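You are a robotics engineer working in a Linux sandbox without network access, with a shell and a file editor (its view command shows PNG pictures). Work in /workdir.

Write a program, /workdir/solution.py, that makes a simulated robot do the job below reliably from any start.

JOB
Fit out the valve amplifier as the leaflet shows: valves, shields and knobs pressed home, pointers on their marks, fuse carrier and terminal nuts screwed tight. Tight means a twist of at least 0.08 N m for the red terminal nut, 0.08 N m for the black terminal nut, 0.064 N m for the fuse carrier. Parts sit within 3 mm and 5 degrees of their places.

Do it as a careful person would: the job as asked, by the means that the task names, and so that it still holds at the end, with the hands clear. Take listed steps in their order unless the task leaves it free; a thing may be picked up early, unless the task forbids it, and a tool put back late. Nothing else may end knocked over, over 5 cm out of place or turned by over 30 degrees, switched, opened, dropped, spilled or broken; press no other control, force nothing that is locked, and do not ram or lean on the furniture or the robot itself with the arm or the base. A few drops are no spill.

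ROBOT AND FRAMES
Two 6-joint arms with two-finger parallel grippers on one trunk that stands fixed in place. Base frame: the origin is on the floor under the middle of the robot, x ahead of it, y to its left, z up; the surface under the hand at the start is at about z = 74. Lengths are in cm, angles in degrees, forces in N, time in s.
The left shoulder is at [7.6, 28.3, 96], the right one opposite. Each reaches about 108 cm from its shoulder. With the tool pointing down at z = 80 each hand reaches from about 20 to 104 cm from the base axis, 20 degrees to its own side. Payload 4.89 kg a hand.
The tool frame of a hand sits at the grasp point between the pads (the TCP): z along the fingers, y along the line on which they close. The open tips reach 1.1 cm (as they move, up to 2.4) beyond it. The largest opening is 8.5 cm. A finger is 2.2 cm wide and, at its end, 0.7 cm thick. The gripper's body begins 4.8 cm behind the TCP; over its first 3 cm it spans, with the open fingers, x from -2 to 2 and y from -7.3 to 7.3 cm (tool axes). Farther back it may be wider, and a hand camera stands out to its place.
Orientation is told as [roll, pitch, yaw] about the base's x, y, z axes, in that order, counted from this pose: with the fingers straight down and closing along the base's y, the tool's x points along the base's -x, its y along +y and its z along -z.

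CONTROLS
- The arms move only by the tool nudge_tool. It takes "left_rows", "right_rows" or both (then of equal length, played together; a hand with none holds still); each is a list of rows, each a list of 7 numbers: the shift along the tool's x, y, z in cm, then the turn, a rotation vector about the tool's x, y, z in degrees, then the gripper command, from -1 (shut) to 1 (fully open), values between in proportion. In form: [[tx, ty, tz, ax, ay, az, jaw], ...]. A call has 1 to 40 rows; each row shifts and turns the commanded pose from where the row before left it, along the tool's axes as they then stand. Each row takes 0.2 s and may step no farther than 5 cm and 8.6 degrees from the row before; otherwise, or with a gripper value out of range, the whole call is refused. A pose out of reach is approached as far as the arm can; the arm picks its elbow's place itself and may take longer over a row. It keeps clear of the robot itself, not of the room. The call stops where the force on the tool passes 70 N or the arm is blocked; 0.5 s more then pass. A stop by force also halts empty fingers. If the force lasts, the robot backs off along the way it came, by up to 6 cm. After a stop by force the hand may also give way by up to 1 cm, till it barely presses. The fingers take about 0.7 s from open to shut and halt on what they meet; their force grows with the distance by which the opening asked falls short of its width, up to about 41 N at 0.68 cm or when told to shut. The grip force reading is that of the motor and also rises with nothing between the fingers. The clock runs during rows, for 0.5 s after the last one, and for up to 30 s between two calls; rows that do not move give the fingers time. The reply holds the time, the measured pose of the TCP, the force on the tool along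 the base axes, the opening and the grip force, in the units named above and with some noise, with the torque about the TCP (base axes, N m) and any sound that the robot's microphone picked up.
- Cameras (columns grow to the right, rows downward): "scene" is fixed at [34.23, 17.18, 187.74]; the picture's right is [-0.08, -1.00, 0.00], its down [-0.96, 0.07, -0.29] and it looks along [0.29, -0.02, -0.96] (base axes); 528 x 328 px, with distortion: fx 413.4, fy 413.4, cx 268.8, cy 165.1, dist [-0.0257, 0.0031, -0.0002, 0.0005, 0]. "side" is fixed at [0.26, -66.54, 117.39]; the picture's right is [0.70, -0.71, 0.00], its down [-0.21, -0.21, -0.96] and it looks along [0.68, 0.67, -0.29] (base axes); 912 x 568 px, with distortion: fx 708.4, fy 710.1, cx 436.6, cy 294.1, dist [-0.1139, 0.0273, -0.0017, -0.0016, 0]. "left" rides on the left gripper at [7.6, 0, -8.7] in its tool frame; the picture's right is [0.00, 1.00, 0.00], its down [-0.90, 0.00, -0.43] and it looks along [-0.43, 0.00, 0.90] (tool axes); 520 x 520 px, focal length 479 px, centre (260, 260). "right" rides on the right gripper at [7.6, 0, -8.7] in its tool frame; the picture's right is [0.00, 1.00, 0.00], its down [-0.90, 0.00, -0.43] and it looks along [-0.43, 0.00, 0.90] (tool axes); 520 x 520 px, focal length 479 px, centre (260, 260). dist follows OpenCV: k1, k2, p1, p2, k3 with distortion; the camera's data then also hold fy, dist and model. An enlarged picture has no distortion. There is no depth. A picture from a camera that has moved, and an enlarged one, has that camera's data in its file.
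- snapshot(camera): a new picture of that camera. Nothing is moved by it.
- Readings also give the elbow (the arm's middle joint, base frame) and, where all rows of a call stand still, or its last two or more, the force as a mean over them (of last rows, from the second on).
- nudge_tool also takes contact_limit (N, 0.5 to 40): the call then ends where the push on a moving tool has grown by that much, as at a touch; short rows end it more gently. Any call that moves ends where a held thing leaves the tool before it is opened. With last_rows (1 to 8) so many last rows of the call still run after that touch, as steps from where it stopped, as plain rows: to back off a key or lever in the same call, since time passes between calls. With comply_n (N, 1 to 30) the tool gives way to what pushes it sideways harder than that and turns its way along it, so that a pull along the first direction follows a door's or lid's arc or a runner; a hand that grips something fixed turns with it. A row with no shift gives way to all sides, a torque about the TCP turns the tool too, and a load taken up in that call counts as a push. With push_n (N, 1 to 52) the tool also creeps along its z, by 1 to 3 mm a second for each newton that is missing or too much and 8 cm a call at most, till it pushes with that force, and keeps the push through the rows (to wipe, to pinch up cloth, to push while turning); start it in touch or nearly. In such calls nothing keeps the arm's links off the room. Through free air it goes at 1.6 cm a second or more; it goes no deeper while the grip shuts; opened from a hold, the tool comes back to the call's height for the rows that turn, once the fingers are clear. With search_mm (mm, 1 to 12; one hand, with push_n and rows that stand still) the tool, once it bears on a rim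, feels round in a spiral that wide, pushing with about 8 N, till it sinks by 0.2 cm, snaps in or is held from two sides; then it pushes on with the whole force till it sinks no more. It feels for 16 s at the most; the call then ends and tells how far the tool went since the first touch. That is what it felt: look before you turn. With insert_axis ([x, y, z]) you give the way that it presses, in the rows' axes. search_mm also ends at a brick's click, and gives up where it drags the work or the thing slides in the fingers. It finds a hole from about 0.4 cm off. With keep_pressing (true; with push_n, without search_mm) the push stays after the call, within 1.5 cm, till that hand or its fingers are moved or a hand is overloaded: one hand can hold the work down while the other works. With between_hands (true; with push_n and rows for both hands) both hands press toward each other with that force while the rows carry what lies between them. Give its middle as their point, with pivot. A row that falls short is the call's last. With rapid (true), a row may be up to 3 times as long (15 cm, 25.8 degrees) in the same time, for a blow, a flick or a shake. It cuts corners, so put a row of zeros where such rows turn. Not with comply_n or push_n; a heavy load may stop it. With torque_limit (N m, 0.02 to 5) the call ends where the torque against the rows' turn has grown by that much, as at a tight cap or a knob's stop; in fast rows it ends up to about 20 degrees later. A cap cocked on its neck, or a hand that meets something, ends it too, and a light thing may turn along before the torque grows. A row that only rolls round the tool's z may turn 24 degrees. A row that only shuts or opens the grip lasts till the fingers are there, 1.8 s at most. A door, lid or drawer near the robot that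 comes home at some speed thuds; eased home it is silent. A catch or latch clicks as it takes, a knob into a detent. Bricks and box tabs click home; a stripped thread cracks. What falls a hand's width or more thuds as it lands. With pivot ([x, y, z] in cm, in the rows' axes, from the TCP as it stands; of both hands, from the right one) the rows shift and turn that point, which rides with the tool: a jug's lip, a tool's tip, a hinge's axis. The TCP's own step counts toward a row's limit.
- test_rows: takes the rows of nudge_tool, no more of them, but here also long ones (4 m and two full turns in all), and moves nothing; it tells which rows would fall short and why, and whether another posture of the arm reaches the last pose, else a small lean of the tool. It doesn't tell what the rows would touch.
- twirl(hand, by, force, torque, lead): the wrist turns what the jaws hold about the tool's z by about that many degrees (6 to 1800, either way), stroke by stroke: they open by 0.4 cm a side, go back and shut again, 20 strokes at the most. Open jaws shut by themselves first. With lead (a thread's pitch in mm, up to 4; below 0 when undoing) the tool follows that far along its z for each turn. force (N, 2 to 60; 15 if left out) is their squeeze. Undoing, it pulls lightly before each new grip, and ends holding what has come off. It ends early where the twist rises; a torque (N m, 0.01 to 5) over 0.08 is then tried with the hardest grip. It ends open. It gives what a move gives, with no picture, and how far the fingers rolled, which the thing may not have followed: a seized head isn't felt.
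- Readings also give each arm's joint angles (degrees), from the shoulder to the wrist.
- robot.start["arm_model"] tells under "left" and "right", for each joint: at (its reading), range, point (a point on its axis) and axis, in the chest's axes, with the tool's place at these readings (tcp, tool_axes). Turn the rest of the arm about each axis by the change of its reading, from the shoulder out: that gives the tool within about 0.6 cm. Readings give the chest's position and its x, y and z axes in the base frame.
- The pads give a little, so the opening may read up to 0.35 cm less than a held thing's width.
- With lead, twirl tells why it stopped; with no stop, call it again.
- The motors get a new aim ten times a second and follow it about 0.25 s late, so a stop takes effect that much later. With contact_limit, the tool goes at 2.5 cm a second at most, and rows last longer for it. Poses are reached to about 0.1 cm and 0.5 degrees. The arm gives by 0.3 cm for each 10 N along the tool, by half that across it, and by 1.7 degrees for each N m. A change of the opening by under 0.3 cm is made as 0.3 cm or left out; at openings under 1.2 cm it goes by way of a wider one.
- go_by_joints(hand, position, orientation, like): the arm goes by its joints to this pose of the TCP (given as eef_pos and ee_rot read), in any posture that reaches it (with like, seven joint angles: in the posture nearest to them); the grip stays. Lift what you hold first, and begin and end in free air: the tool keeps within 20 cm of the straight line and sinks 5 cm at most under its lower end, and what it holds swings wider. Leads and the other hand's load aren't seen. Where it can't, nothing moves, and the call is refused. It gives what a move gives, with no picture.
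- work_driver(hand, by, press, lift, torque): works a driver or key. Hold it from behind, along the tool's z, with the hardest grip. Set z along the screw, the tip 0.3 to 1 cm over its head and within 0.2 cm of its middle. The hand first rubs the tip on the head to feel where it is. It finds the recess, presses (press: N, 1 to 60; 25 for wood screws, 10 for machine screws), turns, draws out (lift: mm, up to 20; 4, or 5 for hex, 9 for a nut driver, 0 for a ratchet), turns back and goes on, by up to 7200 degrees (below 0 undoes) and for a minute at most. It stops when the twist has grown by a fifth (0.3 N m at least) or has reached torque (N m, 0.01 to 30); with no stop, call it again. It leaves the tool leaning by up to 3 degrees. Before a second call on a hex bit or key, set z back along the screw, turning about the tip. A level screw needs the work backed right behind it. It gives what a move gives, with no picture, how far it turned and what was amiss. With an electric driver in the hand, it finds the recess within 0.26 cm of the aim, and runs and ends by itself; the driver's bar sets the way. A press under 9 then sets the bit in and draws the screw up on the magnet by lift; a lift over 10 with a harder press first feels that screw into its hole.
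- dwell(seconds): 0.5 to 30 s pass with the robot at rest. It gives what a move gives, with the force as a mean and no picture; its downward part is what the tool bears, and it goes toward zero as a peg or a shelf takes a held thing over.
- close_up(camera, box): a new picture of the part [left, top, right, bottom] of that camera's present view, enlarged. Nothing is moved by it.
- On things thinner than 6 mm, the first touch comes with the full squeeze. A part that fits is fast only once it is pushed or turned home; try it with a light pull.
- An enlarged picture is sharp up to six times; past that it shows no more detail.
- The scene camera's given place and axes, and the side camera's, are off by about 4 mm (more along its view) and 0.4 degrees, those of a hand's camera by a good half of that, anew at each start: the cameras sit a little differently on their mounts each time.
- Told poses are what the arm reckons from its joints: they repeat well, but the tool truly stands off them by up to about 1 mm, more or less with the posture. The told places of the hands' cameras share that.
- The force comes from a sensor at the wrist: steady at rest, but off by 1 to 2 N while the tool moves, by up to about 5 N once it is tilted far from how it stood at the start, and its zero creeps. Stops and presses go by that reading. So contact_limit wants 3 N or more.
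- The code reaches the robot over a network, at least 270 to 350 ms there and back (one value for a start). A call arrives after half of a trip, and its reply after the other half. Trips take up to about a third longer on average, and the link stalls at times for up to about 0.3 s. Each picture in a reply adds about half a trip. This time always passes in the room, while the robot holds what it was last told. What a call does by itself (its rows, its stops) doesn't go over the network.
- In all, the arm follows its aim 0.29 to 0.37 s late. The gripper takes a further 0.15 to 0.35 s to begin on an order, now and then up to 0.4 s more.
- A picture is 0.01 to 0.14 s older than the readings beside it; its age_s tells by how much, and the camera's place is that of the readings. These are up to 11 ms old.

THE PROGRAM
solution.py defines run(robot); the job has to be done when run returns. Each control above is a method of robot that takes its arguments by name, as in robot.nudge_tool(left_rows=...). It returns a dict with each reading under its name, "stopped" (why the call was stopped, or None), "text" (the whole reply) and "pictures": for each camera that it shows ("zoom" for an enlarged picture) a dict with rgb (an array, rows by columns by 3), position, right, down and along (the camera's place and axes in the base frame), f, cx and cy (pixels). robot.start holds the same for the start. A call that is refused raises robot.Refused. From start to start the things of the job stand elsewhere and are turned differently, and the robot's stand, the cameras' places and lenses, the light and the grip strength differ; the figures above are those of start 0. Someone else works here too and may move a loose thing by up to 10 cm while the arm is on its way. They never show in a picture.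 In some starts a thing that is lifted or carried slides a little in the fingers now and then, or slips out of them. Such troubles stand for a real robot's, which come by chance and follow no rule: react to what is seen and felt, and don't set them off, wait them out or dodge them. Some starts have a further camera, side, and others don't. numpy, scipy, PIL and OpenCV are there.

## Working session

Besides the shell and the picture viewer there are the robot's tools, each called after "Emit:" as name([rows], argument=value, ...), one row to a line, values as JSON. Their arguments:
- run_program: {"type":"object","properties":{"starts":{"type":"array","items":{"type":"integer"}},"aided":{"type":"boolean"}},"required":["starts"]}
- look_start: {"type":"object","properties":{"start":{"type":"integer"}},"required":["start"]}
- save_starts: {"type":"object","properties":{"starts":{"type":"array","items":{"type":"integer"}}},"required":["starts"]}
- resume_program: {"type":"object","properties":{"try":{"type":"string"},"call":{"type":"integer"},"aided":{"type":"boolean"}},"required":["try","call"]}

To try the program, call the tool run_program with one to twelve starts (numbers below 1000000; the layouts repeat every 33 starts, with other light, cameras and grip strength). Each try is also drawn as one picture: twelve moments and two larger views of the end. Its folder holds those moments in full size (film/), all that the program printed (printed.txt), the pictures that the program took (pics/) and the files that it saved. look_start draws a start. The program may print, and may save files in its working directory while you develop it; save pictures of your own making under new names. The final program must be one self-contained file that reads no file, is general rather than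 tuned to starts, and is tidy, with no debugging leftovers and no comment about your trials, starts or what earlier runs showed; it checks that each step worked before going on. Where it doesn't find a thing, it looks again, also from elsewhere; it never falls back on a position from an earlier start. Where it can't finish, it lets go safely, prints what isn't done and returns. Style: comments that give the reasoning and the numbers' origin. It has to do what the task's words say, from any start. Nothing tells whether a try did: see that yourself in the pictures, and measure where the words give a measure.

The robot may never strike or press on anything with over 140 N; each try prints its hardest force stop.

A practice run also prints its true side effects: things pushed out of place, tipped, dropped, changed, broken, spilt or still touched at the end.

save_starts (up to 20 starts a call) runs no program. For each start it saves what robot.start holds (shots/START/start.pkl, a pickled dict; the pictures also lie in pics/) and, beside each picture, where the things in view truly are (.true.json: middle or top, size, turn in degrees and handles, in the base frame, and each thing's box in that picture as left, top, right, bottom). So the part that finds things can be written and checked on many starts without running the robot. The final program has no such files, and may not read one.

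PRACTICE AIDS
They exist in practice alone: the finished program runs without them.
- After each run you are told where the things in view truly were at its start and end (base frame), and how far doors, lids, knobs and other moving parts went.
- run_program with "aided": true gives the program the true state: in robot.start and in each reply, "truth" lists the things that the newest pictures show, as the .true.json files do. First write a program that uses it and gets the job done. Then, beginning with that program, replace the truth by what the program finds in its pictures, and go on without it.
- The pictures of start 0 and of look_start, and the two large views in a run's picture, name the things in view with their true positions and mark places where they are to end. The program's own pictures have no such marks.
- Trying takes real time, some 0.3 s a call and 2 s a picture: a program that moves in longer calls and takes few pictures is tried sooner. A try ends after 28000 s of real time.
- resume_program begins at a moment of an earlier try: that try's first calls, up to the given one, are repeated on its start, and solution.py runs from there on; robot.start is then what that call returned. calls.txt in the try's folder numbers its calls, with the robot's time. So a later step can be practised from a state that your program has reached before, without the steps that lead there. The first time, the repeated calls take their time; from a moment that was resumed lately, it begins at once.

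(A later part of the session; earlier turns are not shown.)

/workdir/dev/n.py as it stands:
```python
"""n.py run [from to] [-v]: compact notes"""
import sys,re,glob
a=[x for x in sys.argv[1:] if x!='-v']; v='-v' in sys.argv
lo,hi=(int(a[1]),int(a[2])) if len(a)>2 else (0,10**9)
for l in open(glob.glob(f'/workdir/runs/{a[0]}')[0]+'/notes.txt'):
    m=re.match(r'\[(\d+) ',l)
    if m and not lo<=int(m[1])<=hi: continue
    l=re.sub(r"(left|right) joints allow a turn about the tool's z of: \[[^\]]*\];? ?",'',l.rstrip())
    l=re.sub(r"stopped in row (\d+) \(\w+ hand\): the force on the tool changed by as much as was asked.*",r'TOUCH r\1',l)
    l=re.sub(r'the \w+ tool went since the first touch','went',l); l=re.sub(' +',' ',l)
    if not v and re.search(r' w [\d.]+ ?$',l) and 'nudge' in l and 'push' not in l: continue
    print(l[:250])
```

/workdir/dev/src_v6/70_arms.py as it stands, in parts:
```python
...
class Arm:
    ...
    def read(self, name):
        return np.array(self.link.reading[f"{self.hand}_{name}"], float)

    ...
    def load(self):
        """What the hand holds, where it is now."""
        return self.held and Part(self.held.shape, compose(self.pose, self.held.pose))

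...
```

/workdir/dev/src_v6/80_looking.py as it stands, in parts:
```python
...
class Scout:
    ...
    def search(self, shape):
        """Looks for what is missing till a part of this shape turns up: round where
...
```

Emit:
run_program(starts=[298,301,308,312,315,316,297,302,304,307,310,319])

```text
start 298: the program ran to its end; ended at 1862 s after 538 calls; force stops 0; side effects: none; picture: runs/025_start298/film.png
truly, at the start (base frame, cm): rectifier valve middle [101.7, 38.1, 75.9], turned -34.0 degrees; power valve middle [94.6, 29.8, 76.4], turned 170.0 degrees; power valve middle [84.0, 33.5, 76.4], turned 162.0 degrees; power valve middle [91.8, -30.3, 76.4], turned -98.0 degrees; power valve middle [103.0, -23.2, 75.6], turned 148.0 degrees; small valve middle [79.0, 41.5, 79.0], turned -90.0 degrees; valve shield middle [67.5, 28.6, 76.2], turned -36.0 degrees; small valve middle [79.0, -17.0, 79.0], turned -90.0 degrees; valve shield middle [77.0, -21.8, 76.2], turned 35.0 degrees; pointer knob middle [60.2, -0.9, 74.9], turned 7.0 degrees; pointer knob middle [64.1, -16.0, 75.7], turned -70.0 degrees; pointer knob middle [73.1, -27.5, 75.7], turned -163.0 degrees; red terminal nut middle [61.0, 16.9, 74.9], turned -88.0 degrees; black terminal nut middle [60.6, 22.9, 74.7], turned 13.0 degrees; fuse carrier middle [82.1, 37.7, 75.7], turned 169.0 degrees; teal recital t-shirt middle [73.9, 64.0, 77.5], its own corners (two of the hem, then the upper outer ends) [[65.8, 64.5, 74.2], [73.4, 66.3, 74.1], [75.5, 54.1, 74.1], [67.9, 71.3, 74.3]], the middle of its top edge [83.1, 58.7, 74.2], 17% lying open
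truly, at the end (base frame, cm): rectifier valve middle [82.2, 21.0, 85.5], turned -129.0 degrees; power valve middle [82.2, 14.2, 84.9], turned -146.0 degrees; power valve middle [82.2, 8.2, 84.9], turned -103.0 degrees; power valve middle [82.2, -3.9, 85.0], turned -154.0 degrees; power valve middle [82.2, 2.2, 84.9], turned -109.0 degrees; small valve middle [76.2, 16.8, 82.9], turned -80.0 degrees; valve shield middle [76.2, 16.8, 83.1], turned -66.0 degrees; small valve middle [76.2, 11.4, 82.9], turned -90.0 degrees; valve shield middle [76.2, 11.4, 83.1], turned -153.0 degrees; pointer knob middle [76.4, 5.6, 81.2], turned -90.0 degrees; pointer knob middle [76.4, 0.2, 81.2], turned -89.0 degrees; pointer knob middle [76.4, -5.2, 81.2], turned -93.0 degrees; red terminal nut middle [89.8, 1.0, 81.6], turned 105.0 degrees; black terminal nut middle [89.8, -5.0, 81.6], turned 81.0 degrees; fuse carrier middle [76.2, 22.2, 81.9], turned -105.0 degrees; yellow patch plug middle [44.7, 75.9, 74.7], turned -90.0 degrees
The amplifier is fitted out.

start 301: the program ran to its end; ended at 1572 s after 444 calls; force stops 0; side effects: none; picture: runs/025_start301/film.png
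truly, at the start (base frame, cm): rectifier valve middle [90.1, 25.6, 75.9], turned -156.0 degrees; power valve middle [86.8, 39.8, 75.6], turned 110.0 degrees; power valve middle [74.0, 37.2, 76.4], turned -159.0 degrees; power valve middle [65.0, -48.2, 75.6], turned 112.0 degrees; power valve middle [86.7, -33.7, 76.0], turned -121.0 degrees; small valve middle [69.0, 31.5, 79.0], turned -90.0 degrees; valve shield middle [59.1, 28.7, 76.2], turned 101.0 degrees; small valve middle [69.0, -27.0, 79.0], turned -90.0 degrees; valve shield middle [83.8, -39.2, 76.2], turned 57.0 degrees; pointer knob middle [50.8, -15.3, 74.9], turned -19.0 degrees; pointer knob middle [50.1, -3.1, 74.9], turned 104.0 degrees; pointer knob middle [61.1, -34.4, 75.7], turned -16.0 degrees; red terminal nut middle [53.6, 29.0, 75.5], turned -117.0 degrees; black terminal nut middle [50.0, 4.9, 74.9], turned 91.0 degrees; fuse carrier middle [65.9, 34.5, 75.7], turned -72.0 degrees; teal recital t-shirt middle [63.9, 54.0, 77.5], its own corners (two of the hem, then the upper outer ends) [[55.8, 54.5, 74.2], [63.4, 56.3, 74.1], [65.5, 44.1, 74.1], [57.8, 61.3, 74.3]], the middle of its top edge [73.1, 48.7, 74.2], 17% lying open
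truly, at the end (base frame, cm): rectifier valve middle [72.2, 11.0, 85.5], turned 87.0 degrees; power valve middle [72.2, 4.2, 84.9], turned -135.0 degrees; power valve middle [72.2, -1.8, 84.9], turned -93.0 degrees; power valve middle [72.2, -13.8, 84.9], turned 4.0 degrees; power valve middle [72.2, -7.8, 85.0], turned -158.0 degrees; small valve middle [66.3, 6.8, 82.9], turned -90.0 degrees; valve shield middle [66.2, 6.8, 83.1], turned -109.0 degrees; small valve middle [66.3, 1.4, 82.9], turned -90.0 degrees; valve shield middle [66.2, 1.4, 83.1], turned 116.0 degrees; pointer knob middle [66.4, -9.8, 81.2], turned -90.0 degrees; pointer knob middle [66.4, -4.4, 81.2], turned -90.0 degrees; pointer knob middle [66.4, -15.2, 81.2], turned -90.0 degrees; red terminal nut middle [79.8, -9.0, 81.6], turned -109.0 degrees; black terminal nut middle [79.8, -15.0, 81.6], turned -63.0 degrees; fuse carrier middle [66.2, 12.2, 81.9], turned -115.0 degrees; yellow patch lead middle [48.8, 68.5, 74.3]
The amplifier is fitted out.

start 308: the program ran to its end; ended at 1689 s after 484 calls; force stops 0; side effects: none; picture: runs/025_start308/film.png
truly, at the start (base frame, cm): rectifier valve middle [84.3, 13.1, 76.7], turned -5.0 degrees; power valve middle [93.2, 26.4, 76.3], turned 175.0 degrees; power valve middle [94.0, 10.0, 76.4], turned -160.0 degrees; power valve middle [83.5, -58.0, 75.6], turned 96.0 degrees; power valve middle [93.1, -47.2, 76.4], turned 132.0 degrees; small valve middle [79.0, 21.5, 79.0], turned -90.0 degrees; valve shield middle [68.6, 4.9, 76.2], turned -75.0 degrees; small valve middle [79.0, -37.0, 79.0], turned -90.0 degrees; valve shield middle [79.4, -47.9, 76.2], turned 81.0 degrees; pointer knob middle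 [66.2, -19.1, 75.7], turned 66.0 degrees; pointer knob middle [74.7, -41.0, 75.7], turned 50.0 degrees; pointer knob middle [63.2, -43.9, 75.7], turned 153.0 degrees; red terminal nut middle [60.8, 3.8, 74.7], turned 92.0 degrees; black terminal nut middle [66.7, 1.9, 75.5], turned 11.0 degrees; fuse carrier middle [65.7, 26.0, 75.7], turned 43.0 degrees; amplifier chassis middle [83.0, -12.0, 80.5], turned -90.0 degrees
truly, at the end (base frame, cm): rectifier valve middle [82.3, 1.0, 85.6], turned -31.0 degrees; power valve middle [82.2, -5.8, 84.9], turned 48.0 degrees; power valve middle [82.2, -11.8, 84.9], turned -79.0 degrees; power valve middle [82.2, -23.8, 85.0], turned 162.0 degrees; power valve middle [82.2, -17.8, 85.0], turned -41.0 degrees; small valve middle [76.3, -3.2, 82.9], turned -89.0 degrees; valve shield middle [76.2, -3.2, 83.1], turned 87.0 degrees; small valve middle [76.2, -8.6, 82.9], turned -166.0 degrees; valve shield middle [76.2, -8.6, 83.1], turned 140.0 degrees; pointer knob middle [76.4, -14.4, 81.2], turned -89.0 degrees; pointer knob middle [76.4, -19.8, 81.2], turned -87.0 degrees; pointer knob middle [76.4, -25.2, 81.2], turned -89.0 degrees; red terminal nut middle [89.8, -19.0, 81.6], turned 57.0 degrees; black terminal nut middle [89.8, -25.0, 81.6], turned -74.0 degrees; fuse carrier middle [76.3, 2.2, 81.9], turned 51.0 degrees; yellow patch lead middle [58.8, 58.5, 74.3]
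The amplifier is fitted out.

start 312: the program ran to its end; ended at 1580 s after 438 calls; force stops 0; side effects: none; picture: runs/025_start312/film.png
truly, at the start (base frame, cm): rectifier valve middle [84.0, 28.0, 80.5], turned -90.0 degrees; power valve middle [90.9, 29.0, 76.1], turned 97.0 degrees; power valve middle [89.5, 34.7, 76.4], turned 176.0 degrees; power valve middle [88.9, -22.9, 76.4], turned 47.0 degrees; power valve middle [84.4, -39.4, 76.4], turned 72.0 degrees; small valve middle [74.0, 31.5, 79.0], turned -90.0 degrees; valve shield middle [43.4, 11.7, 75.4], turned -98.0 degrees; small valve middle [74.0, -27.0, 79.0], turned -90.0 degrees; valve shield middle [73.2, -39.7, 76.2], turned 41.0 degrees; pointer knob middle [64.1, -9.6, 75.7], turned 91.0 degrees; pointer knob middle [44.6, -21.2, 74.9], turned -157.0 degrees; pointer knob middle [62.6, -37.3, 75.7], turned 138.0 degrees; red terminal nut middle [60.9, 12.1, 75.5], turned -79.0 degrees; black terminal nut middle [59.6, 19.5, 75.5], turned 88.0 degrees; fuse carrier middle [59.2, 33.5, 75.7], turned -99.0 degrees; teal recital t-shirt middle [68.9, 54.0, 77.5], its own corners (two of the hem, then the upper outer ends) [[60.8, 54.5, 74.2], [68.4, 56.3, 74.1], [70.5, 44.2, 74.1], [62.8, 61.3, 74.3]], the middle of its top edge [78.1, 48.8, 74.2], 17% lying open
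truly, at the end (base frame, cm): rectifier valve middle [77.3, 11.0, 85.6], turned -90.0 degrees; power valve middle [77.2, -1.8, 84.9], turned -170.0 degrees; power valve middle [77.2, 4.2, 85.0], turned -124.0 degrees; power valve middle [77.2, -7.8, 85.0], turned -34.0 degrees; power valve middle [77.3, -13.8, 85.0], turned 160.0 degrees; small valve middle [71.3, 6.8, 82.9], turned -91.0 degrees; valve shield middle [71.2, 6.8, 83.1], turned 97.0 degrees; small valve middle [71.3, 1.4, 82.9], turned -90.0 degrees; valve shield middle [71.2, 1.4, 83.1], turned 101.0 degrees; pointer knob middle [71.4, -4.4, 81.2], turned -90.0 degrees; pointer knob middle [71.4, -9.8, 81.2], turned -89.0 degrees; pointer knob middle [71.4, -15.2, 81.2], turned -90.0 degrees; red terminal nut middle [84.8, -9.0, 81.6], turned -78.0 degrees; black terminal nut middle [84.8, -15.0, 81.6], turned -20.0 degrees; fuse carrier middle [71.3, 12.2, 81.9], turned 92.0 degrees; yellow patch plug middle [39.7, 65.9, 74.7], turned -90.0 degrees
The amplifier is fitted out.

start 315: the program ran to its end; ended at 1780 s after 488 calls; force stops 0; side effects: none; picture: runs/025_start315/film.png
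truly, at the start (base frame, cm): rectifier valve middle [92.5, 28.5, 76.2], turned 133.0 degrees; power valve middle [92.6, 33.6, 76.0], turned -49.0 degrees; power valve middle [84.0, 26.0, 79.9], turned -90.0 degrees; power valve middle [85.8, -37.1, 76.3], turned -38.0 degrees; power valve middle [71.2, -34.7, 76.4], turned 79.0 degrees; small valve middle [74.0, 36.5, 79.0], turned -90.0 degrees; valve shield middle [52.2, 13.5, 75.4], turned -58.0 degrees; small valve middle [74.0, -22.0, 79.0], turned -90.0 degrees; valve shield middle [79.1, -40.4, 75.4], turned -75.0 degrees; pointer knob middle [59.1, -14.4, 75.7], turned -146.0 degrees; pointer knob middle [62.3, -3.6, 75.7], turned 14.0 degrees; pointer knob middle [50.6, -30.5, 74.9], turned 81.0 degrees; red terminal nut middle [60.5, 30.5, 75.5], turned 104.0 degrees; black terminal nut middle [58.3, 14.5, 75.5], turned 1.0 degrees; fuse carrier middle [66.9, 43.9, 75.1], turned 63.0 degrees; amplifier chassis middle [78.0, 3.0, 80.5], turned -90.0 degrees
truly, at the end (base frame, cm): rectifier valve middle [77.3, 16.0, 85.5], turned 15.0 degrees; power valve middle [77.2, 3.2, 84.9], turned -179.0 degrees; power valve middle [77.3, 9.2, 85.0], turned -44.0 degrees; power valve middle [77.2, -8.8, 85.0], turned -76.0 degrees; power valve middle [77.2, -2.8, 85.0], turned -109.0 degrees; small valve middle [71.3, 11.8, 82.9], turned -90.0 degrees; valve shield middle [71.2, 11.8, 83.1], turned -75.0 degrees; small valve middle [71.3, 6.4, 83.0], turned -83.0 degrees; valve shield middle [71.2, 6.4, 83.1], turned -18.0 degrees; pointer knob middle [71.4, -4.8, 81.2], turned -89.0 degrees; pointer knob middle [71.4, 0.6, 81.2], turned -89.0 degrees; pointer knob middle [71.4, -10.2, 81.2], turned -92.0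 degrees; red terminal nut middle [84.8, -4.0, 81.6], turned 4.0 degrees; black terminal nut middle [84.8, -10.0, 81.6], turned 7.0 degrees; fuse carrier middle [71.3, 17.2, 81.9], turned -98.0 degrees; yellow patch plug middle [39.7, 70.9, 74.7], turned -90.0 degrees
The amplifier is fitted out.

start 316: the program ran to its end; ended at 1556 s after 443 calls; force stops 0; side effects: none; picture: runs/025_start316/film.png
truly, at the start (base frame, cm): rectifier valve middle [79.1, 17.2, 76.7], turned 166.0 degrees; power valve middle [83.9, 31.6, 75.6], turned 116.0 degrees; power valve middle [92.0, 25.7, 76.0], turned 93.0 degrees; power valve middle [86.1, -57.5, 75.6], turned -112.0 degrees; power valve middle [78.5, -42.1, 76.4], turned 167.0 degrees; small valve middle [74.0, 21.5, 79.0], turned -90.0 degrees; valve shield middle [46.9, -1.2, 75.4], turned -7.0 degrees; small valve middle [74.0, -37.0, 79.0], turned -90.0 degrees; valve shield middle [78.4, -52.2, 76.2], turned 53.0 degrees; pointer knob middle [64.2, -13.0, 75.7], turned -152.0 degrees; pointer knob middle [47.7, -32.6, 74.9], turned 86.0 degrees; pointer knob middle [67.7, -50.0, 75.7], turned 74.0 degrees; red terminal nut middle [66.7, 15.2, 75.5], turned -25.0 degrees; black terminal nut middle [58.8, 0.2, 75.5], turned 45.0 degrees; fuse carrier middle [61.4, 24.6, 75.7], turned 27.0 degrees; teal recital t-shirt middle [68.9, 44.0, 77.5], its own corners (two of the hem, then the upper outer ends) [[60.8, 44.5, 74.2], [68.4, 46.3, 74.1], [70.5, 34.1, 74.1], [62.8, 51.3, 74.3]], the middle of its top edge [78.1, 38.7, 74.2], 17% lying open
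truly, at the end (base frame, cm): rectifier valve middle [77.2, 0.9, 85.5], turned -15.0 degrees; power valve middle [77.2, -5.9, 84.9], turned -124.0 degrees; power valve middle [77.2, -11.9, 84.9], turned -148.0 degrees; power valve middle [77.2, -23.9, 85.0], turned -18.0 degrees; power valve middle [77.2, -17.9, 85.0], turned -124.0 degrees; small valve middle [71.3, -3.2, 82.9], turned -90.0 degrees; valve shield middle [71.2, -3.3, 83.1], turned 74.0 degrees; small valve middle [71.3, -8.6, 82.9], turned -90.0 degrees; valve shield middle [71.2, -8.7, 83.1], turned -154.0 degrees; pointer knob middle [71.4, -14.5, 81.2], turned -90.0 degrees; pointer knob middle [71.4, -19.9, 81.2], turned -88.0 degrees; pointer knob middle [71.4, -25.3, 81.2], turned -91.0 degrees; red terminal nut middle [84.8, -19.1, 81.6], turned -80.0 degrees; black terminal nut middle [84.8, -25.1, 81.6], turned -15.0 degrees; fuse carrier middle [71.2, 2.1, 81.9], turned 48.0 degrees; yellow patch plug middle [39.7, 55.9, 74.7], turned -90.0 degrees
The amplifier is fitted out.

start 297: the program ran to its end; ended at 1522 s after 430 calls; force stops 0; side effects: none; picture: runs/025_start297/film.png
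truly, at the start (base frame, cm): rectifier valve middle [83.7, 47.1, 75.9], turned 115.0 degrees; power valve middle [74.0, 27.4, 76.4], turned -163.0 degrees; power valve middle [91.2, 35.2, 75.6], turned -39.0 degrees; power valve middle [79.0, -22.0, 79.9], turned -90.0 degrees; power valve middle [83.6, -34.8, 76.4], turned 170.0 degrees; small valve middle [69.0, 36.5, 79.0], turned -90.0 degrees; valve shield middle [61.4, 36.0, 76.2], turned 91.0 degrees; small valve middle [69.0, -22.0, 79.0], turned -90.0 degrees; valve shield middle [76.8, -36.8, 76.2], turned -69.0 degrees; pointer knob middle [56.3, -11.6, 75.7], turned 32.0 degrees; pointer knob middle [50.0, 2.4, 74.9], turned -155.0 degrees; pointer knob middle [60.9, -30.8, 75.7], turned -122.0 degrees; red terminal nut middle [50.6, 27.6, 74.7], turned 7.0 degrees; black terminal nut middle [61.2, 25.7, 75.5], turned -51.0 degrees; fuse carrier middle [62.6, 47.4, 74.9], turned 93.0 degrees; teal recital t-shirt middle [63.9, 59.0, 77.5], its own corners (two of the hem, then the upper outer ends) [[55.8, 59.5, 74.2], [63.4, 61.3, 74.1], [65.5, 49.1, 74.1], [57.9, 66.3, 74.3]], the middle of its top edge [73.1, 53.7, 74.2], 17% lying open
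truly, at the end (base frame, cm): rectifier valve middle [72.3, 16.0, 85.5], turned 15.0 degrees; power valve middle [72.2, 3.2, 84.9], turned -142.0 degrees; power valve middle [72.2, 9.2, 85.0], turned 28.0 degrees; power valve middle [72.2, -2.8, 84.9], turned -45.0 degrees; power valve middle [72.2, -8.8, 84.9], turned -171.0 degrees; small valve middle [66.3, 11.8, 82.9], turned -89.0 degrees; valve shield middle [66.2, 11.8, 83.1], turned 11.0 degrees; small valve middle [66.3, 6.4, 82.9], turned -91.0 degrees; valve shield middle [66.2, 6.4, 83.1], turned 166.0 degrees; pointer knob middle [66.4, -4.8, 81.2], turned -90.0 degrees; pointer knob middle [66.4, 0.6, 81.2], turned -90.0 degrees; pointer knob middle [66.4, -10.2, 81.2], turned -89.0 degrees; red terminal nut middle [79.8, -4.0, 81.6], turned 32.0 degrees; black terminal nut middle [79.8, -10.0, 81.6], turned -47.0 degrees; fuse carrier middle [66.3, 17.2, 81.9], turned -61.0 degrees; yellow patch lead middle [48.8, 73.5, 74.3]
The amplifier is fitted out.

start 302: the program ran to its end; ended at 1739 s after 497 calls; force stops 0; side effects: none; picture: runs/025_start302/film.png
truly, at the start (base frame, cm): rectifier valve middle [89.0, 18.0, 80.5], turned -90.0 degrees; power valve middle [97.5, 29.1, 75.6], turned -11.0 degrees; power valve middle [101.2, 13.2, 75.6], turned 144.0 degrees; power valve middle [77.1, -53.4, 76.1], turned 1.0 degrees; power valve middle [97.6, -45.0, 76.0], turned 95.0 degrees; small valve middle [79.0, 21.5, 79.0], turned -90.0 degrees; valve shield middle [64.7, 21.7, 76.2], turned 81.0 degrees; small valve middle [79.0, -37.0, 79.0], turned -90.0 degrees; valve shield middle [90.3, -49.1, 76.2], turned 74.0 degrees; pointer knob middle [60.3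, -20.7, 75.2], turned 98.0 degrees; pointer knob middle [63.4, -40.6, 75.7], turned 70.0 degrees; pointer knob middle [71.0, -41.1, 75.7], turned 102.0 degrees; red terminal nut middle [67.3, -0.3, 75.5], turned -145.0 degrees; black terminal nut middle [71.9, 12.1, 75.5], turned 43.0 degrees; fuse carrier middle [82.6, 21.1, 75.7], turned -144.0 degrees; duster middle [77.7, -64.2, 75.6], its own corners [[90.3, -56.3, 74.1], [81.6, -62.3, 74.0], [71.4, -70.9, 74.1], [83.9, -67.9, 75.8]], 27% lying open
truly, at the end (base frame, cm): rectifier valve middle [82.2, 1.0, 85.5], turned -90.0 degrees; power valve middle [82.2, -5.8, 85.0], turned -146.0 degrees; power valve middle [82.2, -11.8, 85.0], turned -78.0 degrees; power valve middle [82.2, -23.8, 84.9], turned -106.0 degrees; power valve middle [82.2, -17.8, 84.9], turned -120.0 degrees; small valve middle [76.2, -3.2, 82.9], turned 120.0 degrees; valve shield middle [76.2, -3.2, 83.1], turned -79.0 degrees; small valve middle [76.2, -8.6, 82.9], turned -165.0 degrees; valve shield middle [76.2, -8.6, 83.1], turned -62.0 degrees; pointer knob middle [76.4, -14.4, 81.2], turned -90.0 degrees; pointer knob middle [76.4, -19.8, 81.2], turned -90.0 degrees; pointer knob middle [76.4, -25.2, 81.2], turned -90.0 degrees; red terminal nut middle [89.8, -19.0, 81.6], turned 169.0 degrees; black terminal nut middle [89.8, -25.0, 81.6], turned 3.0 degrees; fuse carrier middle [76.2, 2.2, 81.9], turned -145.0 degrees; yellow patch plug middle [44.7, 55.9, 74.7], turned -90.0 degrees
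The amplifier is fitted out.

start 304: the program ran to its end; ended at 1619 s after 457 calls; force stops 0; side effects: none; picture: runs/025_start304/film.png
truly, at the start (base frame, cm): rectifier valve middle [95.3, 35.4, 76.2], turned 152.0 degrees; power valve middle [95.6, 17.3, 76.2], turned -89.0 degrees; power valve middle [93.9, 25.3, 79.6], turned 26.0 degrees; power valve middle [97.8, -40.9, 75.6], turned -16.0 degrees; power valve middle [79.4, -36.3, 76.4], turned 175.0 degrees; small valve middle [79.0, 26.5, 79.0], turned -90.0 degrees; valve shield middle [70.8, 20.0, 76.2], turned 11.0 degrees; small valve middle [79.0, -32.0, 79.0], turned -90.0 degrees; valve shield middle [91.3, -44.6, 76.2], turned 96.0 degrees; pointer knob middle [67.7, -7.2, 75.7], turned -97.0 degrees; pointer knob middle [62.6, -26.1, 75.7], turned 29.0 degrees; pointer knob middle [71.6, -46.4, 75.7], turned -166.0 degrees; red terminal nut middle [68.2, 10.3, 75.5], turned 88.0 degrees; black terminal nut middle [58.0, 6.0, 74.7], turned -73.0 degrees; fuse carrier middle [58.8, 30.2, 74.9], turned -109.0 degrees; teal recital t-shirt middle [73.9, 49.0, 77.5], its own corners (two of the hem, then the upper outer ends) [[65.8, 49.5, 74.2], [73.4, 51.3, 74.1], [75.5, 39.2, 74.1], [67.8, 56.3, 74.3]], the middle of its top edge [83.1, 43.8, 74.2], 17% lying open
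truly, at the end (base frame, cm): rectifier valve middle [82.2, 6.0, 85.5], turned 29.0 degrees; power valve middle [82.2, -6.8, 84.9], turned -124.0 degrees; power valve middle [82.2, -0.8, 84.9], turned 71.0 degrees; power valve middle [82.2, -18.8, 85.0], turned 169.0 degrees; power valve middle [82.2, -12.8, 84.9], turned -154.0 degrees; small valve middle [76.3, 1.8, 82.9], turned -90.0 degrees; valve shield middle [76.2, 1.8, 83.1], turned 154.0 degrees; small valve middle [76.3, -3.6, 82.9], turned -90.0 degrees; valve shield middle [76.2, -3.6, 83.1], turned 78.0 degrees; pointer knob middle [76.4, -9.4, 81.2], turned -91.0 degrees; pointer knob middle [76.4, -14.8, 81.2], turned -89.0 degrees; pointer knob middle [76.4, -20.2, 81.2], turned -89.0 degrees; red terminal nut middle [89.8, -14.0, 81.6], turned 93.0 degrees; black terminal nut middle [89.8, -20.0, 81.6], turned 152.0 degrees; fuse carrier middle [76.3, 7.2, 81.9], turned -85.0 degrees; yellow patch plug middle [44.7, 60.9, 74.7], turned -90.0 degrees
The amplifier is fitted out.

start 307: the program ran to its end; ended at 1595 s after 444 calls; force stops 0; side effects: none; picture: runs/025_start307/film.png
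truly, at the start (base frame, cm): rectifier valve middle [85.1, 37.0, 75.9], turned -35.0 degrees; power valve middle [69.0, 30.3, 76.4], turned 174.0 degrees; power valve middle [82.2, 25.2, 75.8], turned -19.0 degrees; power valve middle [67.6, -32.5, 76.4], turned -167.0 degrees; power valve middle [61.6, -38.5, 76.1], turned 180.0 degrees; small valve middle [64.0, 36.5, 79.0], turned -90.0 degrees; valve shield middle [53.8, 33.3, 76.2], turned 112.0 degrees; small valve middle [64.0, -22.0, 79.0], turned -90.0 degrees; valve shield middle [68.5, -23.1, 76.2], turned 22.0 degrees; pointer knob middle [52.4, -7.7, 75.7], turned 14.0 degrees; pointer knob middle [45.7, -25.5, 74.9], turned 124.0 degrees; pointer knob middle [57.4, -26.7, 75.7], turned -122.0 degrees; red terminal nut middle [42.8, 17.5, 74.7], turned -44.0 degrees; black terminal nut middle [58.0, 28.8, 75.5], turned 74.0 degrees; fuse carrier middle [58.2, 33.6, 75.7], turned -149.0 degrees; teal recital t-shirt middle [58.9, 59.0, 77.5], its own corners (two of the hem, then the upper outer ends) [[50.8, 59.5, 74.2], [58.4, 61.3, 74.1], [60.5, 49.1, 74.1], [52.9, 66.3, 74.3]], the middle of its top edge [68.1, 53.7, 74.2], 17% lying open
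truly, at the end (base frame, cm): rectifier valve middle [67.2, 16.0, 85.5], turned 159.0 degrees; power valve middle [67.2, 3.2, 84.9], turned -146.0 degrees; power valve middle [67.2, 9.2, 84.9], turned 55.0 degrees; power valve middle [67.2, -2.8, 84.9], turned 78.0 degrees; power valve middle [67.2, -8.8, 85.0], turned -43.0 degrees; small valve middle [61.2, 11.8, 82.9], turned -90.0 degrees; valve shield middle [61.2, 11.8, 83.1], turned 167.0 degrees; small valve middle [61.2, 6.4, 82.9], turned -90.0 degrees; valve shield middle [61.2, 6.4, 83.1], turned -172.0 degrees; pointer knob middle [61.4, 0.6, 81.2], turned -89.0 degrees; pointer knob middle [61.4, -4.8, 81.2], turned -93.0 degrees; pointer knob middle [61.4, -10.2, 81.2], turned -90.0 degrees; red terminal nut middle [74.8, -4.0, 81.6], turned -131.0 degrees; black terminal nut middle [74.8, -10.0, 81.6], turned -10.0 degrees; fuse carrier middle [61.2, 17.2, 81.9], turned 80.0 degrees; yellow patch plug middle [29.7, 70.9, 74.7], turned -90.0 degrees
The amplifier is fitted out.

start 310: the program ran to its end; ended at 1591 s after 446 calls; force stops 0; side effects: none; picture: runs/025_start310/film.png
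truly, at the start (base frame, cm): rectifier valve middle [91.8, 36.6, 75.9], turned 79.0 degrees; power valve middle [94.1, 27.6, 76.4], turned 147.0 degrees; power valve middle [89.0, 16.0, 79.9], turned -90.0 degrees; power valve middle [82.9, -45.9, 76.4], turned -111.0 degrees; power valve middle [102.0, -50.2, 75.6], turned -62.0 degrees; small valve middle [79.0, 26.5, 79.0], turned -90.0 degrees; valve shield middle [69.4, 5.9, 76.2], turned 1.0 degrees; small valve middle [79.0, -32.0, 79.0], turned -90.0 degrees; valve shield middle [76.0, -51.0, 75.4], turned -84.0 degrees; pointer knob middle [66.2, -24.0, 75.7], turned -76.0 degrees; pointer knob middle [62.7, -35.9, 75.7], turned -19.0 degrees; pointer knob middle [65.2, -43.1, 75.7], turned 34.0 degrees; red terminal nut middle [54.4, 4.1, 74.7], turned -27.0 degrees; black terminal nut middle [55.0, 11.1, 74.7], turned 148.0 degrees; fuse carrier middle [82.3, 33.0, 75.7], turned -111.0 degrees; teal recital t-shirt middle [73.9, 49.0, 77.5], its own corners (two of the hem, then the upper outer ends) [[65.8, 49.5, 74.2], [73.4, 51.3, 74.1], [75.5, 39.1, 74.1], [67.8, 56.3, 74.3]], the middle of its top edge [83.1, 43.7, 74.2], 17% lying open
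truly, at the end (base frame, cm): rectifier valve middle [82.2, 6.0, 85.5], turned 15.0 degrees; power valve middle [82.2, -6.8, 84.9], turned -146.0 degrees; power valve middle [82.2, -0.8, 84.9], turned -45.0 degrees; power valve middle [82.2, -12.8, 84.9], turned 85.0 degrees; power valve middle [82.2, -18.8, 85.0], turned 124.0 degrees; small valve middle [76.3, 1.8, 82.9], turned -90.0 degrees; valve shield middle [76.2, 1.8, 83.1], turned 82.0 degrees; small valve middle [76.3, -3.6, 82.9], turned -90.0 degrees; valve shield middle [76.2, -3.6, 83.1], turned -29.0 degrees; pointer knob middle [76.4, -9.4, 81.2], turned -88.0 degrees; pointer knob middle [76.4, -14.8, 81.2], turned -90.0 degrees; pointer knob middle [76.4, -20.2, 81.2], turned -91.0 degrees; red terminal nut middle [89.8, -14.0, 81.6], turned -20.0 degrees; black terminal nut middle [89.8, -20.0, 81.6], turned 152.0 degrees; fuse carrier middle [76.2, 7.2, 81.9], turned 173.0 degrees; yellow patch plug middle [44.7, 60.9, 74.7], turned -90.0 degrees
The amplifier is fitted out.

start 319: the program ran to its end; ended at 1585 s after 442 calls; force stops 0; side effects: none; picture: runs/025_start319/film.png
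truly, at the start (base frame, cm): rectifier valve middle [91.6, 26.0, 76.5], turned -133.0 degrees; power valve middle [88.1, 35.8, 76.4], turned -173.0 degrees; power valve middle [89.3, 18.8, 76.4], turned 113.0 degrees; power valve middle [88.7, -34.3, 76.4], turned -162.0 degrees; power valve middle [85.6, -40.2, 76.4], turned 64.0 degrees; small valve middle [74.0, 31.5, 79.0], turned -90.0 degrees; valve shield middle [63.4, 8.1, 76.2], turned 6.0 degrees; small valve middle [74.0, -27.0, 79.0], turned -90.0 degrees; valve shield middle [94.9, -26.7, 75.4], turned 67.0 degrees; pointer knob middle [61.7, -29.8, 75.7], turned 77.0 degrees; pointer knob middle [56.4, -19.3, 75.3], turned 168.0 degrees; pointer knob middle [69.2, -31.2, 75.7], turned 28.0 degrees; red terminal nut middle [55.2, 8.8, 74.7], turned -7.0 degrees; black terminal nut middle [55.8, 25.7, 74.7], turned 29.0 degrees; fuse carrier middle [65.4, 35.1, 75.7], turned 13.0 degrees
truly, at the end (base frame, cm): rectifier valve middle [77.2, 11.0, 85.5], turned 17.0 degrees; power valve middle [77.2, -1.8, 85.0], turned -119.0 degrees; power valve middle [77.2, 4.2, 84.9], turned -179.0 degrees; power valve middle [77.2, -7.8, 84.9], turned -168.0 degrees; power valve middle [77.2, -13.8, 85.0], turned -147.0 degrees; small valve middle [71.3, 6.8, 82.9], turned -90.0 degrees; valve shield middle [71.2, 6.8, 83.1], turned 176.0 degrees; small valve middle [71.2, 1.4, 82.9], turned -90.0 degrees; valve shield middle [71.2, 1.4, 83.1], turned -7.0 degrees; pointer knob middle [71.4, -15.2, 81.2], turned -89.0 degrees; pointer knob middle [71.4, -4.4, 81.2], turned -87.0 degrees; pointer knob middle [71.4, -9.8, 81.2], turned -91.0 degrees; red terminal nut middle [84.8, -9.1, 81.6], turned -170.0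 degrees; black terminal nut middle [84.8, -15.1, 81.6], turned 25.0 degrees; fuse carrier middle [71.2, 12.2, 81.9], turned 171.0 degrees; yellow patch plug middle [39.7, 65.9, 74.7], turned -90.0 degrees
The amplifier is fitted out.
```

```bash
cd /workdir && cat > dev/audit.py <<'E'
"""audit.py batch: per try, snaps/pops/thuds heard, twirl endings, hardest force read, troubles"""
import sys,glob,pickle,re,numpy as np
for d in sorted(glob.glob('/workdir/runs/'+sys.argv[1]+'*')):
    L=pickle.load(open(d+'/log.pkl','rb')); N=open(d+'/notes.txt').read()
    heard=' '.join(str(r.get('heard')) for _,_,r,*_ in L)
    other=set(re.findall('[a-z]+',heard))-{'one','snap','pop','thud'}
    tw=[(k,r['fingers rolled'],'torque' in (r['stopped'] or ''),a['torque']) for k,(c,a,r,*_) in enumerate(L) if c=='twirl']
    last=[t for i,t in enumerate(tw) if i==len(tw)-1 or tw[i+1][0]!=t[0]+1]
    F=max(np.linalg.norm(r[h+'_ft_force']) for _,_,r,*_ in L for h in ('left','right') if h+'_ft_force' in r)
    print(d[-8:],'snap',heard.count('snap'),'pop',heard.count('pop'),'thud',heard.count('thud'),other or '','twirl ends',[(t[1],t[2]) for t in last],'maxF %.0f'%F)
    for l in N.splitlines():
        if re.search('TROUBLE|DRAG|SKIPPED|STRAIGHT|TURNED|way_out|in_the_way|passed its limit|Traceback',l): print('      ',l[:150])
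E
python dev/audit.py 025; python dev/audit.py 023 | grep snap | cut -c1-130
```

```text
start297 snap 12 pop 0 thud 0  twirl ends [(1.0, True), (0.0, True), (1.0, True)] maxF 50
start298 snap 12 pop 0 thud 0  twirl ends [(7.0, True), (0.0, True), (0.0, True)] maxF 31
       [111 t644]   way_out None
       [111 t644]   in_the_way power valve [83.93 33.46 76.4 ] ax[ 0.14  0.99 -0.04]
       [450 t1644] TROUBLE the right arm was stopped on its way: stopped in row 6 (right hand): the held thing left the tool; the commanded pose is now the m
       [451 t1649] TROUBLE the power valve has slipped out of the fingers
start301 snap 12 pop 0 thud 0  twirl ends [(0.0, True), (0.0, True), (1.0, True)] maxF 50
       [408 t1463]   way_out right 2.1 by [0.  3.2 0. ] rolls True
start302 snap 12 pop 0 thud 0  twirl ends [(1.0, True), (1.0, True), (0.0, True)] maxF 51
       [163 t830] TURNED
start304 snap 12 pop 0 thud 0  twirl ends [(0.0, True), (1.0, True), (0.0, True)] maxF 50
start307 snap 12 pop 0 thud 0  twirl ends [(0.0, True), (5.0, True), (0.0, True)] maxF 50
start308 snap 12 pop 0 thud 0  twirl ends [(9.0, True), (1.0, True), (1.0, True)] maxF 51
       [434 t1542]   way_out right 1.4 by [ 6.32 -1.    0.  ] rolls False
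start310 snap 12 pop 0 thud 0  twirl ends [(1.0, True), (0.0, True), (0.0, True)] maxF 50
start312 snap 12 pop 0 thud 0  twirl ends [(1.0, True), (1.0, True), (1.0, True)] maxF 52
       [391 t1453] STRAIGHTENED
start315 snap 12 pop 0 thud 0  twirl ends [(1.0, True), (0.0, True), (1.0, True)] maxF 50
       [278 t1152] TROUBLE the valve shield has slipped out of the fingers
start316 snap 12 pop 0 thud 0  twirl ends [(9.0, True), (0.0, True), (1.0, True)] maxF 51
start319 snap 12 pop 0 thud 0  twirl ends [(0.0, True), (1.0, True), (1.0, True)] maxF 50
start206 snap 12 pop 0 thud 0  twirl ends [(0.0, True), (0.0, True), (0.0, True)] maxF 50
start212 snap 12 pop 0 thud 0  twirl ends [(1.0, True), (1.0, True), (1.0, True)] maxF 49
start214 snap 12 pop 0 thud 0  twirl ends [(1.0, True), (0.0, True), (0.0, True)] maxF 51
start215 snap 12 pop 0 thud 0  twirl ends [(1.0, True), (1.0, True), (1.0, True)] maxF 31
start218 snap 12 pop 0 thud 0  twirl ends [(0.0, True), (1.0, True), (0.0, True)] maxF 50
start219 snap 12 pop 0 thud 0  twirl ends [(0.0, True), (0.0, True), (0.0, True)] maxF 52
start220 snap 12 pop 1 thud 0  twirl ends [(1.0, True), (1.0, True), (1.0, True)] maxF 51
start222 snap 12 pop 0 thud 1  twirl ends [(0.0, True), (0.0, True), (0.0, True)] maxF 52
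start224 snap 12 pop 0 thud 0  twirl ends [(0.0, True), (0.0, True), (1.0, True)] maxF 50
start226 snap 12 pop 0 thud 0  twirl ends [(0.0, True), (1.0, True), (0.0, True)] maxF 32
start227 snap 12 pop 0 thud 0  twirl ends [(1.0, True), (1.0, True), (1.0, True)] maxF 31
start230 snap 12 pop 0 thud 0  twirl ends [(0.0, True), (0.0, True), (0.0, True)] maxF 50
```

```bash
cd /workdir && python dev/n.py 025_start298 440 475 -v | cut -c1-220; python dev/n.py 025_start315 268 296 | cut -c1-200;  python dev/n.py 025_start302 148 166 | cut -c1-200
```

```text
[440 t1615] on_seat(1) [ 0.01 0.02 -0.08] tilt [-1. -1.3] yaw -0.0 edges 0.69 bare 0.24
[440 t1615] == 14 power valve -> power socket 4
[445 t1627] measured(2) 0.55 power valve [ 91.72 -30.3 76.35] ax[-1. 0.09 -0.03] moved 0.06 mark 0.50
[445 t1627] plan right slant -90 lean 1 cost 0.5 w 3.26/4.36 straight False
[447 t1634] confirm [-0. -0. -0.01] 0.3 merit 0.58
[448 t1639] . nudge r [ 94.23 -30.56 77.83] F [ 0.5 -0.1 1.1] w 4.33
[449 t1642] take w 3.25 off -0.01 -0.00
[450 t1644] . nudge r [ 94.17 -30.55 82.77] F [ 0.2 -0.4 1. ] w 2.08 stopped in row 6 (right hand): the held thing left the tool; the commanded pose is now the measured one
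[450 t1644] TROUBLE the right arm was stopped on its way: stopped in row 6 (right hand): the held thing left the tool; the commanded pose is now the measured one
[451 t1649] TROUBLE the power valve has slipped out of the fingers
[457 t1659] find_parts 0 of 1
[269 t1127] on_seat(1) [-0. 0. -0.06] tilt [-0.1 -0. ] yaw 0.1 edges 0.61 bare 0.30
[269 t1127] == 9 valve shield -> right preamp socket
[273 t1137] measured(2) 0.52 valve shield [ 79.15 -40.31 75.4 ] ax[0.97 0.26 0.01] moved 0.05 mark 0.89
[273 t1137] plan right slant 90 lean 1 cost 1.3 w 2.77/3.87 straight False
[275 t1143] confirm [-0.02 -0.01 -0.01] 0.1 merit 0.61
[277 t1150] take w 2.73 off 0.03 0.00
[278 t1152] . nudge r [ 80.19 -40.12 82.53] F [ 0.3 -0.3 -0.8] w 0.0 stopped in row 6 (right hand): the held thing left the tool; the commanded pose is now the measured one
[278 t1152] TROUBLE the valve shield has slipped out of the fingers
[284 t1165] find_parts 1 of 1 valve shield [ 79.06 -40.33 75.34] ax[0.96 0.27 0.01]
[288 t1174] measured(2) 0.58 valve shield [ 79.06 -40.31 75.39] ax[0.96 0.27 0. ] moved 0.05 mark 0.74
[288 t1174] plan right slant -90 lean 15 cost 2.4 w 2.77/3.37 straight False
[290 t1182] confirm [-0.02 0. -0. ] 0.0 merit 0.55
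[292 t1189] take w 2.73 off 0.02 0.00
[296 t1204] . nudge r [50.91 1.52 77.52] F [ 1.1 -0.1 0.5] w 2.73 TOUCH r10
[151 t801] on_seat(1) [-0.03 -0.01 0. ] tilt [-0.5 0. ] yaw 3.8 edges 0.76 bare 0.13
[153 t804] on_seat(2) [-0.04 -0.01 0. ] tilt [-0.7 0.1] yaw 3.8 edges 0.79 bare 0.18
[155 t808] on_seat(3) [-0.03 -0. 0.03] tilt [-0.2 0.3] yaw 3.6 edges 0.79 bare 0.13
[163 t830] TURNED
[164 t830] on_seat(1) [ 0.01 -0.01 -0.02] tilt [0.3 0.1] yaw 0.6 edges 0.84 bare 0.14
[164 t830] == 4 pointer knob -> treble shaft
```

```bash
cd /workdir; ls; ls dev; wc -l src/* 2>/dev/null || wc -l dev/src/*; cat dev/build.py
```

```text
dev
pics
runs
shots
solution.py
src
start0
view
D.py
R.py
S.py
audit.py
ba.py
ba2.pkl
ba2.py
ba3.py
ba4.py
bare.py
build.py
c1.py
c2.py
cache
cached.py
cal005.pkl
chain.py
cl2.py
cl3.py
cloth.py
cmd.py
col.pkl
drift.py
dry.py
e1.py
e10.py
e2.py
e3.py
e4.py
e5.py
e6.py
e7.py
e7data.py
e8.py
e9.py
ed.py
fake.py
felt.py
fi.py
g.py
ih.py
ih2.py
ins.py
io_.py
kin.py
lab.py
labels.pkl
lib0.py
lib1.py
log.py
m.py
mk7.py
mont.py
moved.py
moved2.py
n.py
o1.py
o10.py
o11.py
o12.py
o13.py
o2.py
o3.py
o4.py
o5.py
o6.py
o7.py
o8.py
o9.py
obs.py
off.py
onlyroll.py
opt.py
p1.py
p2.py
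pr.py
q1.py
q2.py
q3.py
q4.py
q5.py
r1.py
r2.py
r3.py
r4.py
r5.py
r6.py
resume.py
scan.py
selfc.py
src_v1
src_v2
src_v3
src_v4
src_v5
src_v6
st.py
stuck.py
summ.py
t1.py
t2.py
t3.py
t4.py
t5.py
t6.py
t7.py
t_lean.py
t_rec.py
tilt.py
truth.py
v.py
wo.py
wo2.py
x1.py
x2.py
x3.py
x4.py
x5.py
   216 src/10_geometry.py
   133 src/20_robot.py
   164 src/30_shapes.py
   196 src/40_bench.py
   174 src/50_views.py
    54 src/55_colours.py
   197 src/60_finding.py
   327 src/65_parts.py
   292 src/70_arms.py
   339 src/75_plans.py
   241 src/80_looking.py
   221 src/85_handling.py
   138 src/90_job.py
  2692 total
"""Concatenate src/*.py (and optional dev footers) into a file."""
import sys,glob
def source(extra=()):
    parts=[open(f).read().strip('\n') for f in sorted(glob.glob('/workdir/src/*.py'))]+[open(f).read() for f in extra]
    return '\n\n\n'.join(parts)+'\n'
if __name__=='__main__':
    open('/workdir/solution.py','w').write(source(sys.argv[1:]))
    compile(open('/workdir/solution.py').read(),'solution.py','exec')
```

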